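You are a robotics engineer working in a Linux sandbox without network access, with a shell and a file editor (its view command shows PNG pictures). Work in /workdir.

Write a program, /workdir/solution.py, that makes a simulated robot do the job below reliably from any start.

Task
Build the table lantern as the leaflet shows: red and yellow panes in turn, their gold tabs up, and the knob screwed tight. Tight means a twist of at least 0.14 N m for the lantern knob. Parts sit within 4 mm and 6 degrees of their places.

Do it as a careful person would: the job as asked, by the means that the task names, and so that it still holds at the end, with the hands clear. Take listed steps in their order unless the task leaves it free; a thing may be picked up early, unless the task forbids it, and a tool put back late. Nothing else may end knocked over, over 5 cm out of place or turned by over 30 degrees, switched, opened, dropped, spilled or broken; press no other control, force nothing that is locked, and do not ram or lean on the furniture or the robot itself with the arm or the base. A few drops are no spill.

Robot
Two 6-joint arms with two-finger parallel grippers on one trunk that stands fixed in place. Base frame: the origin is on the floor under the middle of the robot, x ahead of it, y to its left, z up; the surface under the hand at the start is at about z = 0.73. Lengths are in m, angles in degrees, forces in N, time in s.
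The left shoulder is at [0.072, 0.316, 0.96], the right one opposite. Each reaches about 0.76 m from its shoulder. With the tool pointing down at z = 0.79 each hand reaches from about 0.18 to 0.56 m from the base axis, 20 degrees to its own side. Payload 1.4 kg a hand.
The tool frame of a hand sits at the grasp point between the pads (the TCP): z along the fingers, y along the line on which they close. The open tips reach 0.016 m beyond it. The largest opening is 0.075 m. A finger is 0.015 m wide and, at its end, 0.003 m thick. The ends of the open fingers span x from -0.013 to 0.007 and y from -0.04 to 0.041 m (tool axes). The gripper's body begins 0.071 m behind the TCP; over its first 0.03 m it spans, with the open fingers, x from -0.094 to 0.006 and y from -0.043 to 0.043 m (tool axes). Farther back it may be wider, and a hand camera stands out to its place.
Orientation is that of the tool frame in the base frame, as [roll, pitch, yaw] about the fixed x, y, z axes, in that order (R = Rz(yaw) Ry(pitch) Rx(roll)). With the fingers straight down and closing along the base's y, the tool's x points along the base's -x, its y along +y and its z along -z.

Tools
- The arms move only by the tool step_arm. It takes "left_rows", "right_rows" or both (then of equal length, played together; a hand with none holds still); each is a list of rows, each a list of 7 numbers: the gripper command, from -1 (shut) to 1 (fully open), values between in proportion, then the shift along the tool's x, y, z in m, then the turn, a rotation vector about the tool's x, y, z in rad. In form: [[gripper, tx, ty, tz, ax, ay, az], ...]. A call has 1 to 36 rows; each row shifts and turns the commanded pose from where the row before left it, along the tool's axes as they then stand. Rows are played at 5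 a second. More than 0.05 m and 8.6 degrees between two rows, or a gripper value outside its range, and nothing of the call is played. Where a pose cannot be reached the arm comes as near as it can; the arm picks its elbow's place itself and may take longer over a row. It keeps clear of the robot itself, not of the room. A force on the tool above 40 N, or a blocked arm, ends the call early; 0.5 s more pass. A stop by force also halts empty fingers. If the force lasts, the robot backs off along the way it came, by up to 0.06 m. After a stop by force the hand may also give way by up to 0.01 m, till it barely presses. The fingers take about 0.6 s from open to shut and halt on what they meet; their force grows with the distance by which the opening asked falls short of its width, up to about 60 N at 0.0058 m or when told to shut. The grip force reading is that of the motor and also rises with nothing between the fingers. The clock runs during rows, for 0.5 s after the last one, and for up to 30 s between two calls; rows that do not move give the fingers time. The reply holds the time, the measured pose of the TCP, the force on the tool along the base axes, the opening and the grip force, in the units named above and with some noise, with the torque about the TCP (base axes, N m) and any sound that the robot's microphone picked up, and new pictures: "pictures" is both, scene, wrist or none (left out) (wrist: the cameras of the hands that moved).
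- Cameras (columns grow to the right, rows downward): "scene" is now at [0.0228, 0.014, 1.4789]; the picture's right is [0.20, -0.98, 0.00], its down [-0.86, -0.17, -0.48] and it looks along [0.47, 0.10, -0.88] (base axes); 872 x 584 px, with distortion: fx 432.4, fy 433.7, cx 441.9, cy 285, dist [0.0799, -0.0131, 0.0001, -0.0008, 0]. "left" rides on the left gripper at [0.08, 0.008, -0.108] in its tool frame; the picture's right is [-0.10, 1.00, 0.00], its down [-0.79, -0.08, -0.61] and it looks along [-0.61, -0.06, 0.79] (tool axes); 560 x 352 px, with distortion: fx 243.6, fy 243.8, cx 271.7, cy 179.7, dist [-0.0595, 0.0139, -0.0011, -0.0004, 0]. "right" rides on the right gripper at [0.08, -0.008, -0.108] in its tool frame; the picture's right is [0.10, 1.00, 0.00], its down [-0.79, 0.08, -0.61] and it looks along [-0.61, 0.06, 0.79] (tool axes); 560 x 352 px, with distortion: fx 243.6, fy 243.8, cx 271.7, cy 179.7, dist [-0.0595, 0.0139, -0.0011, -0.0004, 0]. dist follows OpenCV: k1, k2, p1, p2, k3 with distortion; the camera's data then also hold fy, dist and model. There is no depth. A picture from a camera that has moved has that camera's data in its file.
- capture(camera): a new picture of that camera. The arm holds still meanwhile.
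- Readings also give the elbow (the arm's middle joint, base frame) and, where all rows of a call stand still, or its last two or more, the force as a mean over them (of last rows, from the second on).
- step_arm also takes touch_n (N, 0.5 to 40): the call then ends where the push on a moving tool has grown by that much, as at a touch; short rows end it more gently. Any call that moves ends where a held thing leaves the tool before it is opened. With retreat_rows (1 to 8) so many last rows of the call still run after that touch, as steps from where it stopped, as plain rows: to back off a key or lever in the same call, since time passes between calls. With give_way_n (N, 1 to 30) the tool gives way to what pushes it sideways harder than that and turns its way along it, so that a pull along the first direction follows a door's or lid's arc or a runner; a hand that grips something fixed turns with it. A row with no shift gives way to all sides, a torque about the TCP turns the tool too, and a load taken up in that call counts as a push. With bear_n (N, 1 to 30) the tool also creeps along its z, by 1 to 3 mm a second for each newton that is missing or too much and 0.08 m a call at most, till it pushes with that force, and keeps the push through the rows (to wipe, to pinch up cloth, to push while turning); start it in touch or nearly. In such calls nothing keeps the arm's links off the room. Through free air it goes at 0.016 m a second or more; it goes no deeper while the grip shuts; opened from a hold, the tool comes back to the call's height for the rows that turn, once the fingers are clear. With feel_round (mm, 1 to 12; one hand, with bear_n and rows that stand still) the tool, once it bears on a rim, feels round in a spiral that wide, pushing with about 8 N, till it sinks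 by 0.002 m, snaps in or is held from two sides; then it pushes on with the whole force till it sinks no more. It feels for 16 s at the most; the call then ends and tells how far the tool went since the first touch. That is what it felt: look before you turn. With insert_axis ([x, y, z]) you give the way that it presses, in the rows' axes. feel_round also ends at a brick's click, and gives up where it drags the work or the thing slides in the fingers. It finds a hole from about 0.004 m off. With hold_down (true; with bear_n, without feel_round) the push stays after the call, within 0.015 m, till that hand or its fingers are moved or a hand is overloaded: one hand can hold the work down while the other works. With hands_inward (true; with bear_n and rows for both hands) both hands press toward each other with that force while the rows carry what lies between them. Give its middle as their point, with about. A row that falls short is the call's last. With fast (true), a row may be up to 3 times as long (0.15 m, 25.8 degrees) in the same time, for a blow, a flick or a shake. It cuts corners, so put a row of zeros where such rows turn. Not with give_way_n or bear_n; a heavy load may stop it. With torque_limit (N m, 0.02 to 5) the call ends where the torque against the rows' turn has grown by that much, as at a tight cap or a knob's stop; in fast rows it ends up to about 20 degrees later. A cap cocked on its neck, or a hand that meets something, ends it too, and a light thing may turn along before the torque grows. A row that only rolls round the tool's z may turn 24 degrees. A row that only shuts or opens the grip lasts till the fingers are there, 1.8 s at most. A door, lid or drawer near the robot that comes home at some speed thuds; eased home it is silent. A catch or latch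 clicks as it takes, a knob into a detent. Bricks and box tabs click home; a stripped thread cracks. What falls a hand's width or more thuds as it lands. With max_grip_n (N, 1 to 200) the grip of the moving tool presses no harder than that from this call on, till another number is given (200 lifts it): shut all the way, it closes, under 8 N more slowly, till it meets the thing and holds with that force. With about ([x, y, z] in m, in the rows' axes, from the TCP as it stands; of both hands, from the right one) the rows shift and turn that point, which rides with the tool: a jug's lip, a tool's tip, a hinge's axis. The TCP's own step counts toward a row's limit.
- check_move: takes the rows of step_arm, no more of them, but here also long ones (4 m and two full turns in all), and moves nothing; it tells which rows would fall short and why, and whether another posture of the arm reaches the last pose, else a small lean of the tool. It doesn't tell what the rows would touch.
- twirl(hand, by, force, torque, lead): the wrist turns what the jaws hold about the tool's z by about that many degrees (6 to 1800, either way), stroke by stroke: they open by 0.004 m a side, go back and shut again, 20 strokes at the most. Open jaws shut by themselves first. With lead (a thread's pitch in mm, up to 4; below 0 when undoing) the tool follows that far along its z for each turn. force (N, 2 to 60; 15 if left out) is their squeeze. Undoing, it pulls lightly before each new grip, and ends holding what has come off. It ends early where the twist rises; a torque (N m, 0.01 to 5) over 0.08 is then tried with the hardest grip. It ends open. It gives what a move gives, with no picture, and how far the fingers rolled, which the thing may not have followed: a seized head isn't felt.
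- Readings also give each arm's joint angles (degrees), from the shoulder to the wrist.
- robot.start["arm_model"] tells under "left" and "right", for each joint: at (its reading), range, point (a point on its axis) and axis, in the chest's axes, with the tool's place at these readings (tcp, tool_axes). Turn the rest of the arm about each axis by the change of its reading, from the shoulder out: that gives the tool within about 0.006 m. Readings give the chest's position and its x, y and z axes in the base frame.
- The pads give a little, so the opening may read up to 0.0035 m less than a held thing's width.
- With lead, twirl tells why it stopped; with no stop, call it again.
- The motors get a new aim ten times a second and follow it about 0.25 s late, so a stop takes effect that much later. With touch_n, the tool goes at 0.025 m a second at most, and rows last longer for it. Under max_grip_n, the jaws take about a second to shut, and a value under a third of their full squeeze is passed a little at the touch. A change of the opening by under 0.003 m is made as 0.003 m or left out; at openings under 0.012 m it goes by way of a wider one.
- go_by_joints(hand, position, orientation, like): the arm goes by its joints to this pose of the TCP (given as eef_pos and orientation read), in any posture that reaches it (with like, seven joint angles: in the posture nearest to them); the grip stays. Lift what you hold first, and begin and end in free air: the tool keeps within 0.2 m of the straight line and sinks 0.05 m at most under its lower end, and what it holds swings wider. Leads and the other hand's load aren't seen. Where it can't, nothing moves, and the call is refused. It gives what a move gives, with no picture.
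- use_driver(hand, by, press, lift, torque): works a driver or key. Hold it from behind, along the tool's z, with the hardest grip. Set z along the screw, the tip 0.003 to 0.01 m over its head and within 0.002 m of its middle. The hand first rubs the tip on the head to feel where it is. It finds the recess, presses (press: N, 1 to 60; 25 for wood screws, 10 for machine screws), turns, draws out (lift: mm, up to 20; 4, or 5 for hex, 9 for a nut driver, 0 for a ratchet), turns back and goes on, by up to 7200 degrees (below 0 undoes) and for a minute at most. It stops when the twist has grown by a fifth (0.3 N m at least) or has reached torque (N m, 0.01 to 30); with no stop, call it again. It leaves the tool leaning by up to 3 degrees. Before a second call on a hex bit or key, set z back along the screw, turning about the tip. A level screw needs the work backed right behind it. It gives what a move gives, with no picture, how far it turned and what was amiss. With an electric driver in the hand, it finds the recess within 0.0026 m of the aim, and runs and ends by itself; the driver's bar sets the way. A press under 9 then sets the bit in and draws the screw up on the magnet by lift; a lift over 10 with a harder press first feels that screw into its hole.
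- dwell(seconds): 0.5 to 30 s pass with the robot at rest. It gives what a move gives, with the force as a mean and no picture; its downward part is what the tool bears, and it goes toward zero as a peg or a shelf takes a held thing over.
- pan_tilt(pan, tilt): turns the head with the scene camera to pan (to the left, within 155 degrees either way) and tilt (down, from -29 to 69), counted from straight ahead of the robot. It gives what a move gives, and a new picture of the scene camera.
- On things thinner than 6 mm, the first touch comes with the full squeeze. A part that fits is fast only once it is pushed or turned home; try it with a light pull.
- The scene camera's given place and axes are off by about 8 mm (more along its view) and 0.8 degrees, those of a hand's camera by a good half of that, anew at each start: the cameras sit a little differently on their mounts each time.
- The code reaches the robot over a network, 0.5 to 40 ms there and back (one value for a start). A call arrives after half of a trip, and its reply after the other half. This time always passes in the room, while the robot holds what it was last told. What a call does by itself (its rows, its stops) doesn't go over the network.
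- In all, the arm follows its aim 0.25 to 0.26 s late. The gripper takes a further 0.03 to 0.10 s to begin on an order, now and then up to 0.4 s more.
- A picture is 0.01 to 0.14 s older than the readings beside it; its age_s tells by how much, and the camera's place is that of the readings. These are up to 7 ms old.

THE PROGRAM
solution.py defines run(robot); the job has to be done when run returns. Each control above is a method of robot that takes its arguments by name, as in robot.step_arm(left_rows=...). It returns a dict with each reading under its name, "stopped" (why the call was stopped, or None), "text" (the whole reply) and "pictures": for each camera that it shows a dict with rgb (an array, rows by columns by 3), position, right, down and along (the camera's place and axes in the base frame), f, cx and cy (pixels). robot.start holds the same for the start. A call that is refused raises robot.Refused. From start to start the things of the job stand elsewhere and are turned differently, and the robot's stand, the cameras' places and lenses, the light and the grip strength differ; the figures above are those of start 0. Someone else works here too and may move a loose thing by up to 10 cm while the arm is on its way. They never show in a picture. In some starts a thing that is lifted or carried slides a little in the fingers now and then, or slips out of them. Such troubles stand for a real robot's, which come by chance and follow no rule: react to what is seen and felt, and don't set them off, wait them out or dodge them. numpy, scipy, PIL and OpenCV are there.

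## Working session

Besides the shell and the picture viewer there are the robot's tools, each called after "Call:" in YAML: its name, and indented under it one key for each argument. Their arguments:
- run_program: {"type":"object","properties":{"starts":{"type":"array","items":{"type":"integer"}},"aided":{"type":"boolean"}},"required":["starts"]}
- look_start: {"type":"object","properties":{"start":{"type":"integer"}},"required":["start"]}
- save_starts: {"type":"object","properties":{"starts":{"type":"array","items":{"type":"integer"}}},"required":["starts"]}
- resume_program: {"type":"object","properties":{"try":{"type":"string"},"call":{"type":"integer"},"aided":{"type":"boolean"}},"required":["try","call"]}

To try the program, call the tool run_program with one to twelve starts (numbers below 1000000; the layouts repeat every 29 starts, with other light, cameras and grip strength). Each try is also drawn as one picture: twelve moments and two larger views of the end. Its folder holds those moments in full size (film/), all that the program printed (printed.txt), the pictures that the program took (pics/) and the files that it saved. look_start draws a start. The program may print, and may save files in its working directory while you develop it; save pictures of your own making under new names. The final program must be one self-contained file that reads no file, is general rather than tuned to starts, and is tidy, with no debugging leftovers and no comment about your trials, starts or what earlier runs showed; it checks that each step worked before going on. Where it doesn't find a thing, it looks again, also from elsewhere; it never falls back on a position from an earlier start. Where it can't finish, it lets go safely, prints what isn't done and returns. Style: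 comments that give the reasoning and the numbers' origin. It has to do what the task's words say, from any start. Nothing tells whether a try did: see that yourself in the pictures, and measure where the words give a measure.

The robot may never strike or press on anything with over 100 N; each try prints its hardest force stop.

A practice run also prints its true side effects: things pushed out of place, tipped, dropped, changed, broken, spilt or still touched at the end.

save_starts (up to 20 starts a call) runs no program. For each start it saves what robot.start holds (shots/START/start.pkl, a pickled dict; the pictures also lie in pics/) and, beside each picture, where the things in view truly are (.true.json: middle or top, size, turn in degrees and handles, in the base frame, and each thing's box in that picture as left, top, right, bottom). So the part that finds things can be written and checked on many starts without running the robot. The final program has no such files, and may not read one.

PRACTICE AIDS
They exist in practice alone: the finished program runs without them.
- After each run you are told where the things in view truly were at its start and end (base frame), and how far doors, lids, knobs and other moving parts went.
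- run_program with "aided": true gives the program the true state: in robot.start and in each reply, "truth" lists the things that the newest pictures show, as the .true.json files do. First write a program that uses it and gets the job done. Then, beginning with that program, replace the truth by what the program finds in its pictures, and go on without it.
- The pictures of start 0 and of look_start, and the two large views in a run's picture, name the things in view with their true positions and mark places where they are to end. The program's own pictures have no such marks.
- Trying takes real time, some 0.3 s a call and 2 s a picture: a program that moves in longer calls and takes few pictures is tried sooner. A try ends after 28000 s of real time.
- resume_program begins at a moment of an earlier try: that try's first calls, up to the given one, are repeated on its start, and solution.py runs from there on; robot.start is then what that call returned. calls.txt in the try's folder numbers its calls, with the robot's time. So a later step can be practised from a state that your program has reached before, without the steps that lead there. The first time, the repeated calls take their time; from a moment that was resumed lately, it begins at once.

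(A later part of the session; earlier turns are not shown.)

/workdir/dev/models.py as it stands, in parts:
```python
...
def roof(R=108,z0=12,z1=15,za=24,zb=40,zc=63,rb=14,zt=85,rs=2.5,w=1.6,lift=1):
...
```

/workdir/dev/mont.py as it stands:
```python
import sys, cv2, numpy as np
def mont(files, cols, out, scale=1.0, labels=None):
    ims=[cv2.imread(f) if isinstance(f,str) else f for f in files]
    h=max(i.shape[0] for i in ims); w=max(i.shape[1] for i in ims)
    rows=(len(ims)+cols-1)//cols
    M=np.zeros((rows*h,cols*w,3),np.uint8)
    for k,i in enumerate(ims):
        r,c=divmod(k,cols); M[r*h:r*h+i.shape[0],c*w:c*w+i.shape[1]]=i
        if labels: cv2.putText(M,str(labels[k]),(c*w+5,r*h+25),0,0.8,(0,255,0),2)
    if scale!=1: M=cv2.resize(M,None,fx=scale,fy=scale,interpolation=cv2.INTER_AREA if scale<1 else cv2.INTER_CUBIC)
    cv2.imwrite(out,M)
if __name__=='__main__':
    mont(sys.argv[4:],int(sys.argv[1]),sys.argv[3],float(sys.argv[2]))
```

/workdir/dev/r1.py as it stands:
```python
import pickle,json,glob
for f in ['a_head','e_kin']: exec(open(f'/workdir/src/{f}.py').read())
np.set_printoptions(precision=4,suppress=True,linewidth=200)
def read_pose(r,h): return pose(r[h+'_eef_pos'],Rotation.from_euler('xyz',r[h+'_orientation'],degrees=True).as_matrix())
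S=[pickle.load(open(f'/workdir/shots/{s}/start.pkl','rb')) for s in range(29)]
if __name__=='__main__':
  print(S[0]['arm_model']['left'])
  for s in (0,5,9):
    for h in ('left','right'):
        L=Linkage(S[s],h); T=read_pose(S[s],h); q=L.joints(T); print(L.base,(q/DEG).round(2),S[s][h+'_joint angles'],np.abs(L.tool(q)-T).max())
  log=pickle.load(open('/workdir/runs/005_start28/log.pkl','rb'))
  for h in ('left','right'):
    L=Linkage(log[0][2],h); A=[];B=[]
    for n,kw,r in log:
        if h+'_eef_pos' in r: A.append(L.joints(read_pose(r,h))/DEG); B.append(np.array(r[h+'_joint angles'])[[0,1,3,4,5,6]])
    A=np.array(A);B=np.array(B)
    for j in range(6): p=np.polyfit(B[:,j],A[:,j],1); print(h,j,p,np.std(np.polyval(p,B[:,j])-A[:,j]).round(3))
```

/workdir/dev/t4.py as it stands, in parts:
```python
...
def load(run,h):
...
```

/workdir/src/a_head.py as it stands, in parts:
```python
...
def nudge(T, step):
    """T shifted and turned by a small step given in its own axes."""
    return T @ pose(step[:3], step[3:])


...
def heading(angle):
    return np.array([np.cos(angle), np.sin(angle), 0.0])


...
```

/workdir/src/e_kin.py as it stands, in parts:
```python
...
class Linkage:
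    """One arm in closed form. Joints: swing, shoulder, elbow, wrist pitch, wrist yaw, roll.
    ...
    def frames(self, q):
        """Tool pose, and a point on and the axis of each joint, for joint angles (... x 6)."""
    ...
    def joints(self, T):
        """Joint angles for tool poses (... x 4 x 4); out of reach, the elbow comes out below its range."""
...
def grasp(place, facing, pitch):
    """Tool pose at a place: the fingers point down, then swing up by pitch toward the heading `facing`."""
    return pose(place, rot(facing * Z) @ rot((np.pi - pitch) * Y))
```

```bash
cd /workdir && cat > dev/r2.py <<'EOF'
exec(open('/workdir/dev/r1.py').read().split("if __name__")[0])
L=Linkage(S[0],'left'); B=L.base*[1,1,0]
def room(Ts): return L.room(L.joints(np.array(Ts))).min()/DEG
print('pane insertion: min over slots of best room(deg) ; rows d, cols pitch')
for yaw0 in (0,15,30):
  print('slot normal offset',yaw0,' pitches 20..60')
  for d in np.arange(0.28,0.56,0.02):
    row=[]
    for th in range(20,65,5):
        rs=[]
        for k in range(6):
            a=(yaw0+60*k)*DEG; p=B+[d,0,0]+0.0736*heading(a)
            rs.append(max(room([grasp(p+[0,0,z],a+f,th*DEG) for z in (0.912,0.98,1.06)]) for f in (0,np.pi)))
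        row.append(min(rs))
    print('%.2f'%d,np.round(row).astype(int))
print('vertical tool at z=1.0 (knob): room for roll -60..60')
for d in np.arange(0.24,0.44,0.02): print('%.2f'%d,[round(room([grasp(B+[d,0,z],f*DEG,0) for f in (-45,0,45)])) for z in (0.99,1.0,1.02)])
print('min pitch for picking: panes (z .885 and .93), posts (z .865,.90), roof(.805,.85)')
def minpitch(L,p,zs,facings):
    for th in range(0,80,5):
        if max(L.room(L.joints(np.array([grasp([p[0],p[1],z],f,th*DEG) for z in zs]))).min() for f in facings)>4*DEG: return th
for s in range(29):
    t=json.load(open(glob.glob(f'/workdir/shots/{s}/pics/*scene.true.json')[0]))['things']
    R=Linkage(S[s],'right'); al=np.arange(-90,91,15)*DEG
    pa=sorted([x for x in t if 'pane' in x['name']],key=lambda x:x['centre'][0]); po=sorted([x for x in t if 'post' in x['name']],key=lambda x:x['centre'][0])
    g=lambda n:[x for x in t if n in x['name']]
    f=g('foot')[0]['centre'] if g('foot') else [0,0]
    print(s,'foot',f[:2],'dL %.2f dR %.2f'%(np.hypot(f[0]-.06,f[1]-.3),np.hypot(f[0]-.06,f[1]+.3)),'panes',[minpitch(L,x['centre'],(.885,.93),[(x['yaw']+90)*DEG,(x['yaw']-90)*DEG]) for x in pa],'posts',[minpitch(L,x['centre'],(.865,.90),al) for x in po[::5]],'roof',[minpitch(R,x['centre'],(.805,.85),al) for x in g('roof')],'candle',[(minpitch(L,x['centre'],(.785,.85),al),minpitch(R,x['centre'],(.785,.85),al)) for x in g('candle')])
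EOF
python3 dev/r2.py
```

```text
pane insertion: min over slots of best room(deg) ; rows d, cols pitch
slot normal offset 0  pitches 20..60
0.28 [ -3  -3  -3  -4  -5  -6  -9 -12 -15]
0.30 [ -2  -2  -2  -2  -3  -4  -6  -8 -11]
0.32 [-2 -1 -1 -1 -1 -2 -3 -5 -8]
0.34 [-2 -1  0  0  0  0 -1 -2 -4]
0.36 [-3 -1  0  0  1  1  1  0 -1]
0.38 [-10  -2  -1   0   1   2   2   2   1]
0.40 [-19  -9  -2   0   1   2   3   4   3]
0.42 [-21 -16 -11  -2   0   2   3   4   5]
0.44 [-24 -19 -14  -9  -1   1   3   5   6]
0.46 [-26 -22 -16 -11  -5  -1   2   4   6]
0.48 [-29 -24 -21 -19 -10  -5  -1   3   6]
0.50 [-33 -27 -23 -21 -18 -16  -6   0   4]
0.52 [-36 -31 -25 -22 -20 -17 -14 -11   0]
0.54 [-40 -34 -28 -25 -22 -19 -15 -12  -9]
0.56 [-44 -38 -32 -27 -24 -20 -17 -13  -9]
slot normal offset 15  pitches 20..60
0.28 [ -8  -9 -11 -13 -16 -18 -22 -25 -29]
0.30 [ -8  -9 -11 -13 -15 -18 -21 -25 -29]
0.32 [ -9 -10 -11 -13 -15 -17 -20 -24 -28]
0.34 [-10 -10 -12 -13 -15 -17 -20 -23 -27]
0.36 [-11 -12 -13 -14 -15 -18 -20 -23 -27]
0.38 [-13 -14 -15 -16 -17 -19 -21 -24 -28]
0.40 [-22 -18 -18 -19 -20 -21 -23 -26 -30]
0.42 [-29 -27 -26 -26 -26 -27 -28 -31 -34]
0.44 [-31 -31 -31 -32 -33 -34 -36 -39 -42]
0.46 [-33 -33 -33 -34 -34 -36 -37 -39 -42]
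0.48 [-35 -35 -35 -36 -36 -37 -38 -40 -43]
0.50 [-38 -38 -38 -38 -38 -39 -40 -42 -44]
0.52 [-41 -40 -40 -40 -40 -41 -42 -44 -46]
0.54 [-44 -43 -43 -43 -43 -43 -44 -45 -48]
0.56 [-47 -46 -46 -46 -46 -46 -47 -48 -50]
slot normal offset 30  pitches 20..60
0.28 [ -3  -3  -2  -3  -3  -4  -6  -8 -12]
0.30 [ -4  -3  -3  -3  -4  -5  -6  -8 -11]
0.32 [ -5  -5  -4  -4  -5  -5  -7  -9 -12]
0.34 [ -7  -6  -6  -6  -6  -7  -8 -10 -12]
0.36 [-10  -9  -8  -8  -8  -9 -10 -11 -14]
0.38 [-14 -13 -12 -11 -11 -11 -12 -14 -16]
0.40 [-21 -19 -17 -16 -16 -16 -16 -17 -19]
0.42 [-29 -28 -28 -28 -28 -26 -24 -24 -26]
0.44 [-31 -31 -30 -30 -30 -31 -32 -33 -35]
0.46 [-34 -33 -33 -33 -33 -33 -34 -35 -37]
0.48 [-37 -36 -36 -36 -36 -36 -37 -38 -40]
0.50 [-40 -39 -39 -39 -39 -39 -39 -41 -43]
0.52 [-43 -43 -42 -42 -42 -42 -43 -44 -46]
0.54 [-47 -46 -46 -45 -45 -45 -46 -47 -49]
0.56 [-50 -50 -49 -49 -49 -49 -50 -51 -52]
vertical tool at z=1.0 (knob): room for roll -60..60
0.24 [10, 8, 3]
0.26 [10, 8, 3]
0.28 [9, 7, 2]
0.30 [8, 6, 1]
0.32 [7, 4, -1]
0.34 [5, 2, -3]
0.36 [2, -1, -6]
0.38 [-2, -5, -12]
0.40 [-7, -11, -24]
0.42 [-20, -22, -27]
min pitch for picking: panes (z .885 and .93), posts (z .865,.90), roof(.805,.85)
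0 foot [0.391, 0.089] dL 0.39 dR 0.51 panes [0, 0, 0, 10, 20, 30] posts [0, 0] roof [35] candle [(70, 20)]
1 foot [0.413, 0.037] dL 0.44 dR 0.49 panes [0, 0, 5, 15, 25, 35] posts [0, 0] roof [0] candle [(40, 0)]
2 foot [0.443, 0.037] dL 0.46 dR 0.51 panes [0, 5, 15, 25, 35, 45] posts [0, 0] roof [0] candle [(40, 35)]
3 foot [0.357, 0.025] dL 0.40 dR 0.44 panes [0, 0, 0, 0, 10, 20] posts [0, 0] roof [0] candle [(45, 0)]
4 foot [0.422, -0.053] dL 0.51 dR 0.44 panes [0, 0, 0, 0, 0, 10] posts [0, 20] roof [20] candle [(60, 25)]
5 foot [0.375, 0.04] dL 0.41 dR 0.46 panes [0, 0, 0, 0, 0, 5] posts [0, 0] roof [0] candle [(25, 20)]
6 foot [0.354, 0.145] dL 0.33 dR 0.53 panes [0, 0, 0, 0, 0, 5] posts [0, 0] roof [25] candle [(40, 0)]
7 foot [0.42, 0.028] dL 0.45 dR 0.49 panes [0, 0, 0, 0, 0, 10] posts [0, 0] roof [30] candle [(50, 0)]
8 foot [0.47, 0.096] dL 0.46 dR 0.57 panes [0, 0, 5, 10, 20, 35] posts [0, 0] roof [45] candle [(30, 60)]
9 foot [0.406, 0.008] dL 0.45 dR 0.46 panes [0, 10, 20, 30, 40, 50] posts [0, 0] roof [15] candle [(25, 50)]
10 foot [0.411, 0.085] dL 0.41 dR 0.52 panes [0, 0, 10, 20, 30, 40] posts [0, 0] roof [0] candle [(20, 65)]
11 foot [0.316, 0.022] dL 0.38 dR 0.41 panes [0, 0, 0, 0, 0, 10] posts [0, 0] roof [0] candle [(None, 0)]
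12 foot [0.378, -0.012] dL 0.45 dR 0.43 panes [0, 0, 0, 0, 0, 5] posts [0, 0] roof [30] candle [(30, 20)]
13 foot [0.464, -0.053] dL 0.54 dR 0.47 panes [0, 0, 5, 10, 20, 30] posts [0, 0] roof [20] candle [(None, 25)]
14 foot [0.366, -0.061] dL 0.47 dR 0.39 panes [0, 0, 0, 5, 15, 25] posts [0, 0] roof [35] candle [(70, 0)]
15 foot [0.352, 0.12] dL 0.34 dR 0.51 panes [0, 0, 10, 20, 30, 45] posts [0, 0] roof [25] candle [(45, 30)]
16 foot [0.403, 0.031] dL 0.44 dR 0.48 panes [0, 0, 0, 0, 5, 15] posts [0, 0] roof [30] candle [(35, 0)]
17 foot [0.357, 0.07] dL 0.38 dR 0.47 panes [0, 0, 0, 5, 15, 25] posts [0, 0] roof [25] candle [(50, 0)]
18 foot [0.498, -0.007] dL 0.53 dR 0.53 panes [0, 0, 0, 0, 10, 20] posts [0, 0] roof [40] candle [(60, 15)]
19 foot [0.405, -0.03] dL 0.48 dR 0.44 panes [0, 0, 0, 0, 10, 20] posts [0, 0] roof [35] candle [(50, 0)]
20 foot [0.361, -0.038] dL 0.45 dR 0.40 panes [0, 0, 0, 0, 0, 5] posts [0, 15] roof [20] candle [(45, 0)]
21 foot [0.445, 0.081] dL 0.44 dR 0.54 panes [0, 0, 0, 0, 5, 15] posts [0, 0] roof [15] candle [(40, 0)]
22 foot [0.447, 0.101] dL 0.44 dR 0.56 panes [0, 0, 0, 10, 15, 30] posts [0, 0] roof [50] candle [(20, None)]
23 foot [0.401, 0.025] dL 0.44 dR 0.47 panes [0, 0, 0, 0, 0, 5] posts [0, 0] roof [0] candle [(65, 0)]
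24 foot [0.53, 0.141] dL 0.50 dR 0.64 panes [0, 0, 5, 15, 25, 35] posts [0, 0] roof [0] candle [(25, 25)]
25 foot [0.411, 0.068] dL 0.42 dR 0.51 panes [0, 0, 0, 0, 0, 5] posts [0, 0] roof [0] candle [(55, 0)]
26 foot [0.521, 0.037] dL 0.53 dR 0.57 panes [0, 0, 5, 10, 20, 30] posts [0, 0] roof [25] candle [(50, 0)]
27 foot [0.399, 0.136] dL 0.38 dR 0.55 panes [0, 0, 0, 10, 20, 30] posts [0, 0] roof [20] candle [(15, 35)]
28 foot [0.349, 0.088] dL 0.36 dR 0.48 panes [0, 0, 5, 10, 20, 30] posts [0, 0] roof [0] candle [(25, 0)]
```

```bash
cd /workdir && cat > dev/r3.py <<'EOF'
exec(open('/workdir/dev/r1.py').read().split("if __name__")[0])
L=Linkage(S[0],'left'); B=L.base*[1,1,0]
def room(Ts): return L.room(L.joints(np.array(Ts))).min()/DEG
for name,slots in [('edge 0 near',[(180,0)]),('edge 0 far',[(0,0)]),('edge 30 near',[(210,30)]),('edge 30 far',[(30,30)]),('face side',[(90,0)]),('edge 60 near',[(240,60)]),('edge 60 far',[(60,60)])]:
  print(name,' pitches 15..65')
  for d in np.arange(0.28,0.58,0.04):
    row=[]
    for th in range(15,70,5):
        row.append(min(room([grasp(B+[d,0,z]+0.0736*heading(a*DEG),f*DEG,th*DEG) for z in (0.912,0.98,1.05)]) for a,f in slots))
    print('  %.2f'%d,np.round(row).astype(int))
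print('side grasp at the rack: r x pitch')
for d in np.arange(0.2,0.56,0.04): print('  %.2f'%d,[[round(room([grasp(B+[d,0,z],f*DEG,th*DEG) for z in (0.885,0.93,1.0)])) for th in (15,25,35,45)] for f in (60,90)])
EOF
python3 dev/r3.py
```

```text
edge 0 near  pitches 15..65
  0.28 [ 8 12 17 21 25 21 17 13 10  6  2]
  0.32 [10 15 20 25 30 26 21 17 12  7  3]
  0.36 [11 16 22 27 31 32 27 22 17 12  7]
  0.40 [10 16 23 27 29 31 33 28 23 18 13]
  0.44 [ 7 15 22 24 26 29 31 33 31 25 21]
  0.48 [ 1 11 18 21 23 26 28 30 32 34 29]
  0.52 [-15   2  12  16  19  22  25  27  30  32  34]
  0.56 [-20 -11  -3   9  14  18  21  24  27  29  31]
edge 0 far  pitches 15..65
  0.28 [ 8 15 22 25 27 29 31 33 28 23 18]
  0.32 [ 4 12 19 22 24 27 29 31 33 31 26]
  0.36 [-12   6  14  18  21  24  26  28  31  33  35]
  0.40 [-18 -10   6  12  16  20  22  25  28  30  32]
  0.44 [-24 -15  -6  -1   9  14  18  21  24  27  29]
  0.48 [-30 -21 -12  -6  -3   5  12  16  20  23  25]
  0.52 [-38 -28 -18 -11  -8  -4  -1   9  14  18  21]
  0.56 [-46 -36 -26 -17 -13 -10  -6  -3   3  11  15]
edge 30 near  pitches 15..65
  0.28 [ 6  9 12 14 17 19 21 23 21 19 16]
  0.32 [ 7 11 15 18 22 25 29 27 24 20 17]
  0.36 [ 7 12 16 21 25 29 32 33 29 25 21]
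  0.40 [ 6 11 16 22 26 28 30 31 33 31 27]
  0.44 [ 2  9 15 21 23 25 27 29 31 33 34]
  0.48 [-6  3 11 17 20 22 24 26 28 30 32]
  0.52 [-19 -13   3  12  15  18  21  23  25  28  30]
  0.56 [-24 -17 -10  -3   8  13  16  19  22  24  27]
edge 30 far  pitches 15..65
  0.28 [ 7 14 20 25 27 29 31 33 31 26 21]
  0.32 [ 3 11 18 22 24 26 28 30 32 34 30]
  0.36 [-7  5 14 18 20 23 25 27 30 32 34]
  0.40 [-19 -11   4  12  16  19  22  24  26  29  31]
  0.44 [-24 -16  -9  -1   8  13  17  20  23  25  28]
  0.48 [-31 -22 -14  -6  -3   0  10  15  18  21  24]
  0.52 [-38 -29 -21 -12  -8  -5  -2   6  12  16  19]
  0.56 [-46 -37 -28 -19 -14 -11  -7  -4  -1   8  13]
face side  pitches 15..65
  0.28 [10 16 21 26 31 32 28 23 19 14  9]
  0.32 [ 9 16 22 27 29 31 32 30 25 20 15]
  0.36 [ 7 14 21 24 26 28 30 32 32 27 22]
  0.40 [ 1 10 18 21 23 26 28 30 32 34 30]
  0.44 [-15   1  12  16  19  22  25  27  30  32  34]
  0.48 [-20 -12  -3   9  14  18  21  24  26  29  31]
  0.52 [-26 -17  -8  -2   5  12  16  20  23  25  28]
  0.56 [-32 -23 -14  -7  -4  -1   9  14  18  21  24]
edge 60 near  pitches 15..65
  0.28 [ -1   0   0  -1  -1  -2  -4  -6  -9 -13 -18]
  0.32 [ 0  0  1  2  2  1  1 -1 -2 -5 -9]
  0.36 [-2  0  1  2  3  3  4  3  3  1 -1]
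  0.40 [-5 -3 -1  1  2  4  5  6  6  6  5]
  0.44 [-13  -9  -6  -3  -1   2   4   6   7   8   9]
  0.48 [-26 -24 -21 -19 -10  -5  -1   3   6   9  11]
  0.52 [-31 -28 -26 -23 -20 -17 -15 -12  -2   4   9]
  0.56 [-37 -34 -31 -28 -25 -21 -18 -15 -11  -7  -3]
edge 60 far  pitches 15..65
  0.28 [ 4  8 12 16 19 23 27 30 31 32 29]
  0.32 [ 1  6 10 14 19 23 26 27 29 30 30]
  0.36 [-5  1  6 11 16 21 22 24 26 27 29]
  0.40 [-21 -16  -3   5  11  16  18  20  22  24  26]
  0.44 [-26 -21 -16 -11  -1   9  12  15  18  20  22]
  0.48 [-32 -27 -22 -17 -11  -5  -1   7  11  15  17]
  0.52 [-39 -34 -28 -23 -17 -11  -6  -4  -2   5  11]
  0.56 [-47 -41 -36 -30 -24 -18 -11  -9  -7  -4  -2]
side grasp at the rack: r x pitch
  0.20 [[12, 13, 14, 12], [5, 2, -3, -9]]
  0.24 [[14, 17, 19, 19], [6, 4, 0, -6]]
  0.28 [[15, 18, 22, 24], [7, 4, 1, -4]]
  0.32 [[14, 19, 23, 27], [6, 4, 0, -5]]
  0.36 [[12, 18, 23, 28], [3, 1, -2, -7]]
  0.40 [[8, 15, 21, 24], [-2, -4, -7, -11]]
  0.44 [[0, 9, 17, 20], [-12, -14, -18, -24]]
  0.48 [[-17, -4, 11, 15], [-26, -28, -30, -34]]
  0.52 [[-23, -15, -6, 7], [-32, -34, -36, -40]]
```

```bash
cd /workdir
cat > dev/r4.py <<'EOF'
exec(open('/workdir/dev/r1.py').read().split("if __name__")[0])
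def series(run,h):
    log=pickle.load(open(f'/workdir/runs/{run}/log.pkl','rb')); st=log[0][2]; L=Linkage(st,h); C=read_pose(st,h); out=[]
    for i,(name,kw,r) in enumerate(log):
        if name=='step_arm' and h+'_rows' in kw:
            qs=[L.joints(C)]
            for row in kw[h+'_rows']: C=nudge(C,np.array(row[1:])); qs.append(L.joints(C))
            T=read_pose(r,h); q=L.joints(T); _,P,A=L.frames(q); J=np.c_[np.cross(A,T[:3,3]-P),A]
            out.append((i,np.array(qs),q,J@np.r_[r[h+'_contact_force'],r[h+'_wrist_torque']],r))
            if r['stopped']: C=T
    return out
if __name__=='__main__':
 for run in ['005_start28','004_start4']:
  for h in ['left','right']:
    Sx=series(run,h); E=np.array([s[2]-s[1][-1] for s in Sx]); Tq=np.array([s[3] for s in Sx])
    print(run,h,len(Sx))
    for j in range(6):
        p=np.polyfit(E[:,j],Tq[:,j],1); print('  j%d kp %.1f off %.2f res %.3f  tau std %.2f'%(j+1,p[0],p[1],np.std(np.polyval(p,E[:,j])-Tq[:,j]),Tq[:,j].std()))
 Sx=series('005_start28','left')
 for s in Sx[-36:-8]: print(s[0],((s[1][-1]-Sx[-35][1][-1])/DEG).round(2)[0],((s[2]-Sx[-35][1][-1])/DEG).round(2),((s[2]-s[1][-1])/DEG).round(2),s[3].round(2))
 print(Sx[-3][4]['text'])
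EOF
python3 dev/r4.py
```

```text
005_start28 left 80
  j1 kp 37.5 off -0.03 res 0.414  tau std 0.46
  j2 kp 2.2 off 0.13 res 0.486  tau std 0.49
  j3 kp 85.1 off -0.31 res 0.780  tau std 1.19
  j4 kp -34.3 off 0.02 res 0.707  tau std 0.75
  j5 kp -5.5 off 0.00 res 0.131  tau std 0.14
  j6 kp 5.4 off 0.01 res 0.124  tau std 0.13
005_start28 right 80
  j1 kp 53.1 off 0.20 res 0.457  tau std 0.54
  j2 kp -23.1 off 0.13 res 0.604  tau std 0.65
  j3 kp 105.0 off 0.12 res 1.076  tau std 1.52
  j4 kp -56.4 off 0.21 res 1.017  tau std 1.11
  j5 kp -4.6 off 0.02 res 0.178  tau std 0.18
  j6 kp 8.6 off 0.01 res 0.185  tau std 0.20
004_start4 left 5
  j1 kp 12.9 off 0.07 res 0.284  tau std 0.29
  j2 kp -53.3 off 0.65 res 0.336  tau std 0.67
  j3 kp 77.6 off 0.47 res 1.121  tau std 1.62
  j4 kp -35.8 off 0.09 res 0.860  tau std 0.97
  j5 kp -13.7 off 0.04 res 0.165  tau std 0.19
  j6 kp 5.6 off -0.01 res 0.081  tau std 0.09
004_start4 right 16
  j1 kp 16.7 off -0.03 res 0.191  tau std 0.22
  j2 kp -23.4 off 0.40 res 0.849  tau std 0.90
  j3 kp 93.7 off 0.64 res 1.788  tau std 2.07
  j4 kp 5.1 off 0.21 res 1.434  tau std 1.43
  j5 kp -8.4 off -0.02 res 0.097  tau std 0.11
  j6 kp 10.3 off -0.01 res 0.042  tau std 0.09
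127 48.42 [ 48.69  10.    16.36  21.89  38.76 -69.05] [ 0.27 -0.6   0.47 -0.21  0.28  0.26] [-1.03 -0.05  1.17  0.64 -0.04  0.13]
128 0.0 [ 0.42  0.63  0.81  0.04  0.33 -0.49] [ 0.42  0.63  0.81  0.04  0.33 -0.49] [ 0.08  1.01  0.75 -0.09 -0.01 -0.07]
129 -0.5 [-0.07  0.71  0.78  0.12 -0.15 -0.39] [ 0.42  0.21  0.28 -0.38  0.35  0.11] [ 0.57  0.25  0.39  0.09 -0.23  0.08]
130 -1.0 [-0.82  0.74  0.79  0.46 -0.9  -0.93] [ 0.18 -0.26 -0.21 -0.54  0.1   0.07] [ 0.   -0.49 -1.08 -0.62  0.04 -0.  ]
131 -1.5 [-1.18  0.87  1.23  0.99 -1.03 -1.1 ] [ 0.32 -0.63 -0.27 -0.51  0.47  0.4 ] [ 0.15 -0.83 -1.51 -0.78 -0.07  0.07]
132 -2.0 [-1.57  1.29  1.74  1.51 -1.43 -1.4 ] [ 0.43 -0.7  -0.27 -0.48  0.57  0.6 ] [ 0.01 -0.6  -1.15 -0.58  0.06 -0.02]
133 -1.75 [-1.55  1.3   1.76  1.59 -1.44 -1.59] [ 0.2  -0.45  0.01 -0.16  0.31  0.16] [ 0.25  0.06  0.09  0.03 -0.13  0.1 ]
134 -1.5 [-1.36  1.3   1.78  1.47 -1.44 -1.49] [ 0.14 -0.2   0.27 -0.03  0.06  0.01] [-0.12 -0.19 -0.19 -0.01  0.08 -0.02]
135 -1.25 [-1.3   1.31  1.75  1.49 -1.34 -1.43] [-0.05  0.06  0.49  0.24 -0.09 -0.18] [-0.24  0.58  1.16  0.61  0.11 -0.01]
136 -1.0 [-1.14  1.27  1.7   1.45 -1.24 -1.38] [-0.14  0.27  0.7   0.45 -0.24 -0.38] [-0.05  0.83  1.39  0.64  0.03 -0.02]
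137 -0.75 [-0.96  1.16  1.46  1.07 -0.95 -0.89] [-0.21  0.41  0.71  0.32 -0.2  -0.14] [-0.26  0.78  1.07  0.39  0.14 -0.11]
138 -0.5 [-0.68  0.98  1.21  0.98 -0.69 -0.81] [-0.18  0.48  0.7   0.48 -0.19 -0.31] [-0.2   0.46  0.15 -0.19  0.09 -0.08]
139 -0.25 [-0.52  0.65  1.09  0.62 -0.64 -0.74] [-0.27  0.4   0.84  0.37 -0.39 -0.49] [ 0.13  0.58  0.51  0.03 -0.07 -0.02]
140 -0.0 [-0.1   0.51  0.39  0.53 -0.37 -0.42] [-0.1   0.51  0.39  0.53 -0.37 -0.42] [ 0.1   0.33 -0.7  -0.86 -0.04 -0.05]
141 0.25 [ 0.09  0.09  0.19 -0.07 -0.12 -0.21] [-0.16  0.34  0.44  0.18 -0.37 -0.46] [-0.3   0.2  -0.55 -0.62  0.12 -0.09]
142 0.5 [ 0.3   0.05  0.17 -0.32 -0.07  0.2 ] [-0.2   0.55  0.67  0.18 -0.57 -0.3 ] [-0.3   0.13 -1.   -0.96  0.15 -0.05]
143 0.75 [ 0.59 -0.08 -0.11 -0.33  0.34  0.39] [-0.16  0.67  0.64  0.42 -0.41 -0.36] [-0.12  0.63  0.54  0.04  0.03 -0.06]
144 1.0 [ 0.76 -0.51 -0.34 -0.57  0.28  0.37] [-0.24  0.49  0.66  0.43 -0.72 -0.63] [-0.32  0.77  0.67  0.04  0.14 -0.07]
145 0.5 [ 0.6  -0.49 -0.37 -0.47  0.31  0.5 ] [ 0.1   0.01  0.14  0.03 -0.19  0.  ] [ 0.06  0.2   0.02 -0.16 -0.05  0.01]
146 -0.0 [ 0.38 -0.49 -0.34  0.03  0.12  0.38] [ 0.38 -0.49 -0.34  0.03  0.12  0.38] [ 0.3  -0.42 -0.59 -0.24 -0.15  0.06]
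147 -0.25 [ 0.13 -0.47 -0.01 -0.03  0.03  0.33] [ 0.38 -0.72 -0.26 -0.28  0.28  0.58] [ 0.19 -0.67 -0.76 -0.17 -0.08  0.1 ]
148 -0.5 [-0.06 -0.37  0.57  0.01 -0.1  -0.06] [ 0.44 -0.87  0.07 -0.49  0.4   0.43] [ 0.43  0.25  1.15  0.8  -0.18  0.15]
149 -0.75 [-0.45  0.18  0.53  0.63 -0.45 -0.26] [ 0.3  -0.57 -0.23 -0.12  0.3   0.49] [ 0.51 -0.53 -0.51 -0.   -0.24  0.12]
150 -1.0 [-0.5   0.18  0.93  0.73 -0.46 -0.62] [ 0.49 -0.82 -0.07 -0.27  0.53  0.38] [ 0.15 -0.05  0.55  0.45  0.   -0.01]
151 -1.1 [-0.54  0.17  1.13  0.64 -0.46 -0.65] [ 0.56 -0.93  0.03 -0.45  0.64  0.45] [ 0.28 -0.27 -0.32 -0.08 -0.13  0.09]
152 -1.2 [-0.83  0.47  1.14  0.87 -0.95 -0.85] [ 0.37 -0.73 -0.06 -0.33  0.25  0.35] [ 0.28 -0.66 -1.07 -0.45 -0.15  0.08]
153 -1.3 [-0.87  0.6   1.4   0.88 -0.91 -0.8 ] [ 0.43 -0.7   0.1  -0.42  0.39  0.5 ] [ 0.41 -0.35 -0.13  0.17 -0.19  0.09]
154 -1.4 [-0.89  0.74  1.39  1.05 -0.89 -0.82] [ 0.51 -0.65 -0.01 -0.35  0.51  0.58] [ 0.39 -0.72 -1.23 -0.62 -0.22  0.13]
time_s: 288.3
left_eef_pos: [0.3283, 0.0013, 0.9521]
left_orientation: [-179.4, 10.4, 155.0]
left_contact_force: [-2.6, 3.2, -0.3]
left_mean force: [-2.47, 3.31, -1.28]
left_wrist_torque: [-0.05, 0.02, 0.01]
left_finger_gap: 0.0
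left_grasp_force: 41.4
left_joint angles: [47.1, 29.0, 0.0, 73.5, 67.6, 93.4, 21.8]
left_elbow: [0.1609, 0.191, 1.1909]
right_eef_pos: [0.1212, -0.4712, 1.0086]
right_orientation: [-179.7, 5.2, 110.0]
right_contact_force: [0.3, 0.3, 0.4]
right_mean force: [0.39, -0.29, 0.15]
right_wrist_torque: [-0.05, 0.02, -0.03]
right_finger_gap: 0.075
right_grasp_force: 0.0
right_joint angles: [-70.1, -14.5, 0.0, 109.9, 79.4, 90.3, 0.0]
right_elbow: [0.0439, -0.257, 1.216]
left joints allow a turn about the tool's z of: [140.0, -90.0]
chest position: [-0.0002, 0.0, 0.96]
chest axes: [[1.0, 0.0, 0.0], [0.0, 1.0, 0.0], [0.0, 0.0, 1.0]]
head pan, tilt: [0.0, 58.1]
```

```bash
cd /workdir && head -8 runs/005_start27/printed.txt | cut -c1-300; python3 dev/mont.py 2 0.9 view/a.png runs/005_start27/pics/004_scene.png runs/005_start28/pics/004_scene.png runs/005_start27/pics/000_scene.png runs/005_start27/film/$(ls runs/005_start27/film | head -1)
```

```text
1 left err mm [1.6 4.  0.4] deg [ 0.66  0.07 -0.98] F [2.8, 2.2, 3.1] gap 0.075 q [-69.5 -14.6 109.5  79.5  90.3  -0.6]
  stopped: stopped in row 20 (right hand): the arm was blocked (forearm on something outside); the commanded pose is now the measured one
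2 right err mm [0. 0. 0.] deg [0. 0. 0.] F [-1.6, 4.6, -3.1] gap 0.075 q [-40.4  -5.5 100.6  78.5  89.9  11. ]
4 right err mm [-2.3 -2.6 -1.4] deg [-0.1   0.91 -0.66] F [-7.8, 1.0, -4.3] gap 0.075 q [ -8.7   7.7  91.5  73.5  71.9 -95.4]
5 right err mm [-3.2 -4.7  1.4] deg [0.21 0.92 0.4 ] F [-3.2, -4.7, -1.7] gap 0.075 q [48.4 23.6 69.7 63.7 85.4 76.9]
6 right err mm [-1.6  2.6 -0.7] deg [0.33 1.16 0.31] F [1.9, 4.5, 3.8] gap 0.075 q [ 36.5 -15.8 117.4  41.8  93.2 -15.7]
7 right err mm [ 1.2 -0.1  1.1] deg [-0.25  0.01  0.72] F [3.0, 0.9, -0.2] gap 0.075 q [  0.5 -26.2 134.2  59.3  77.8  74.2]
8 right err mm [ 2.2 -1.9  2.3] deg [ 0.39 -0.29 -0.66] F [-1.6, -1.8, -1.4] gap 0.075 q [41.8 31.3 51.2 82.7 70.9 48.5]
```

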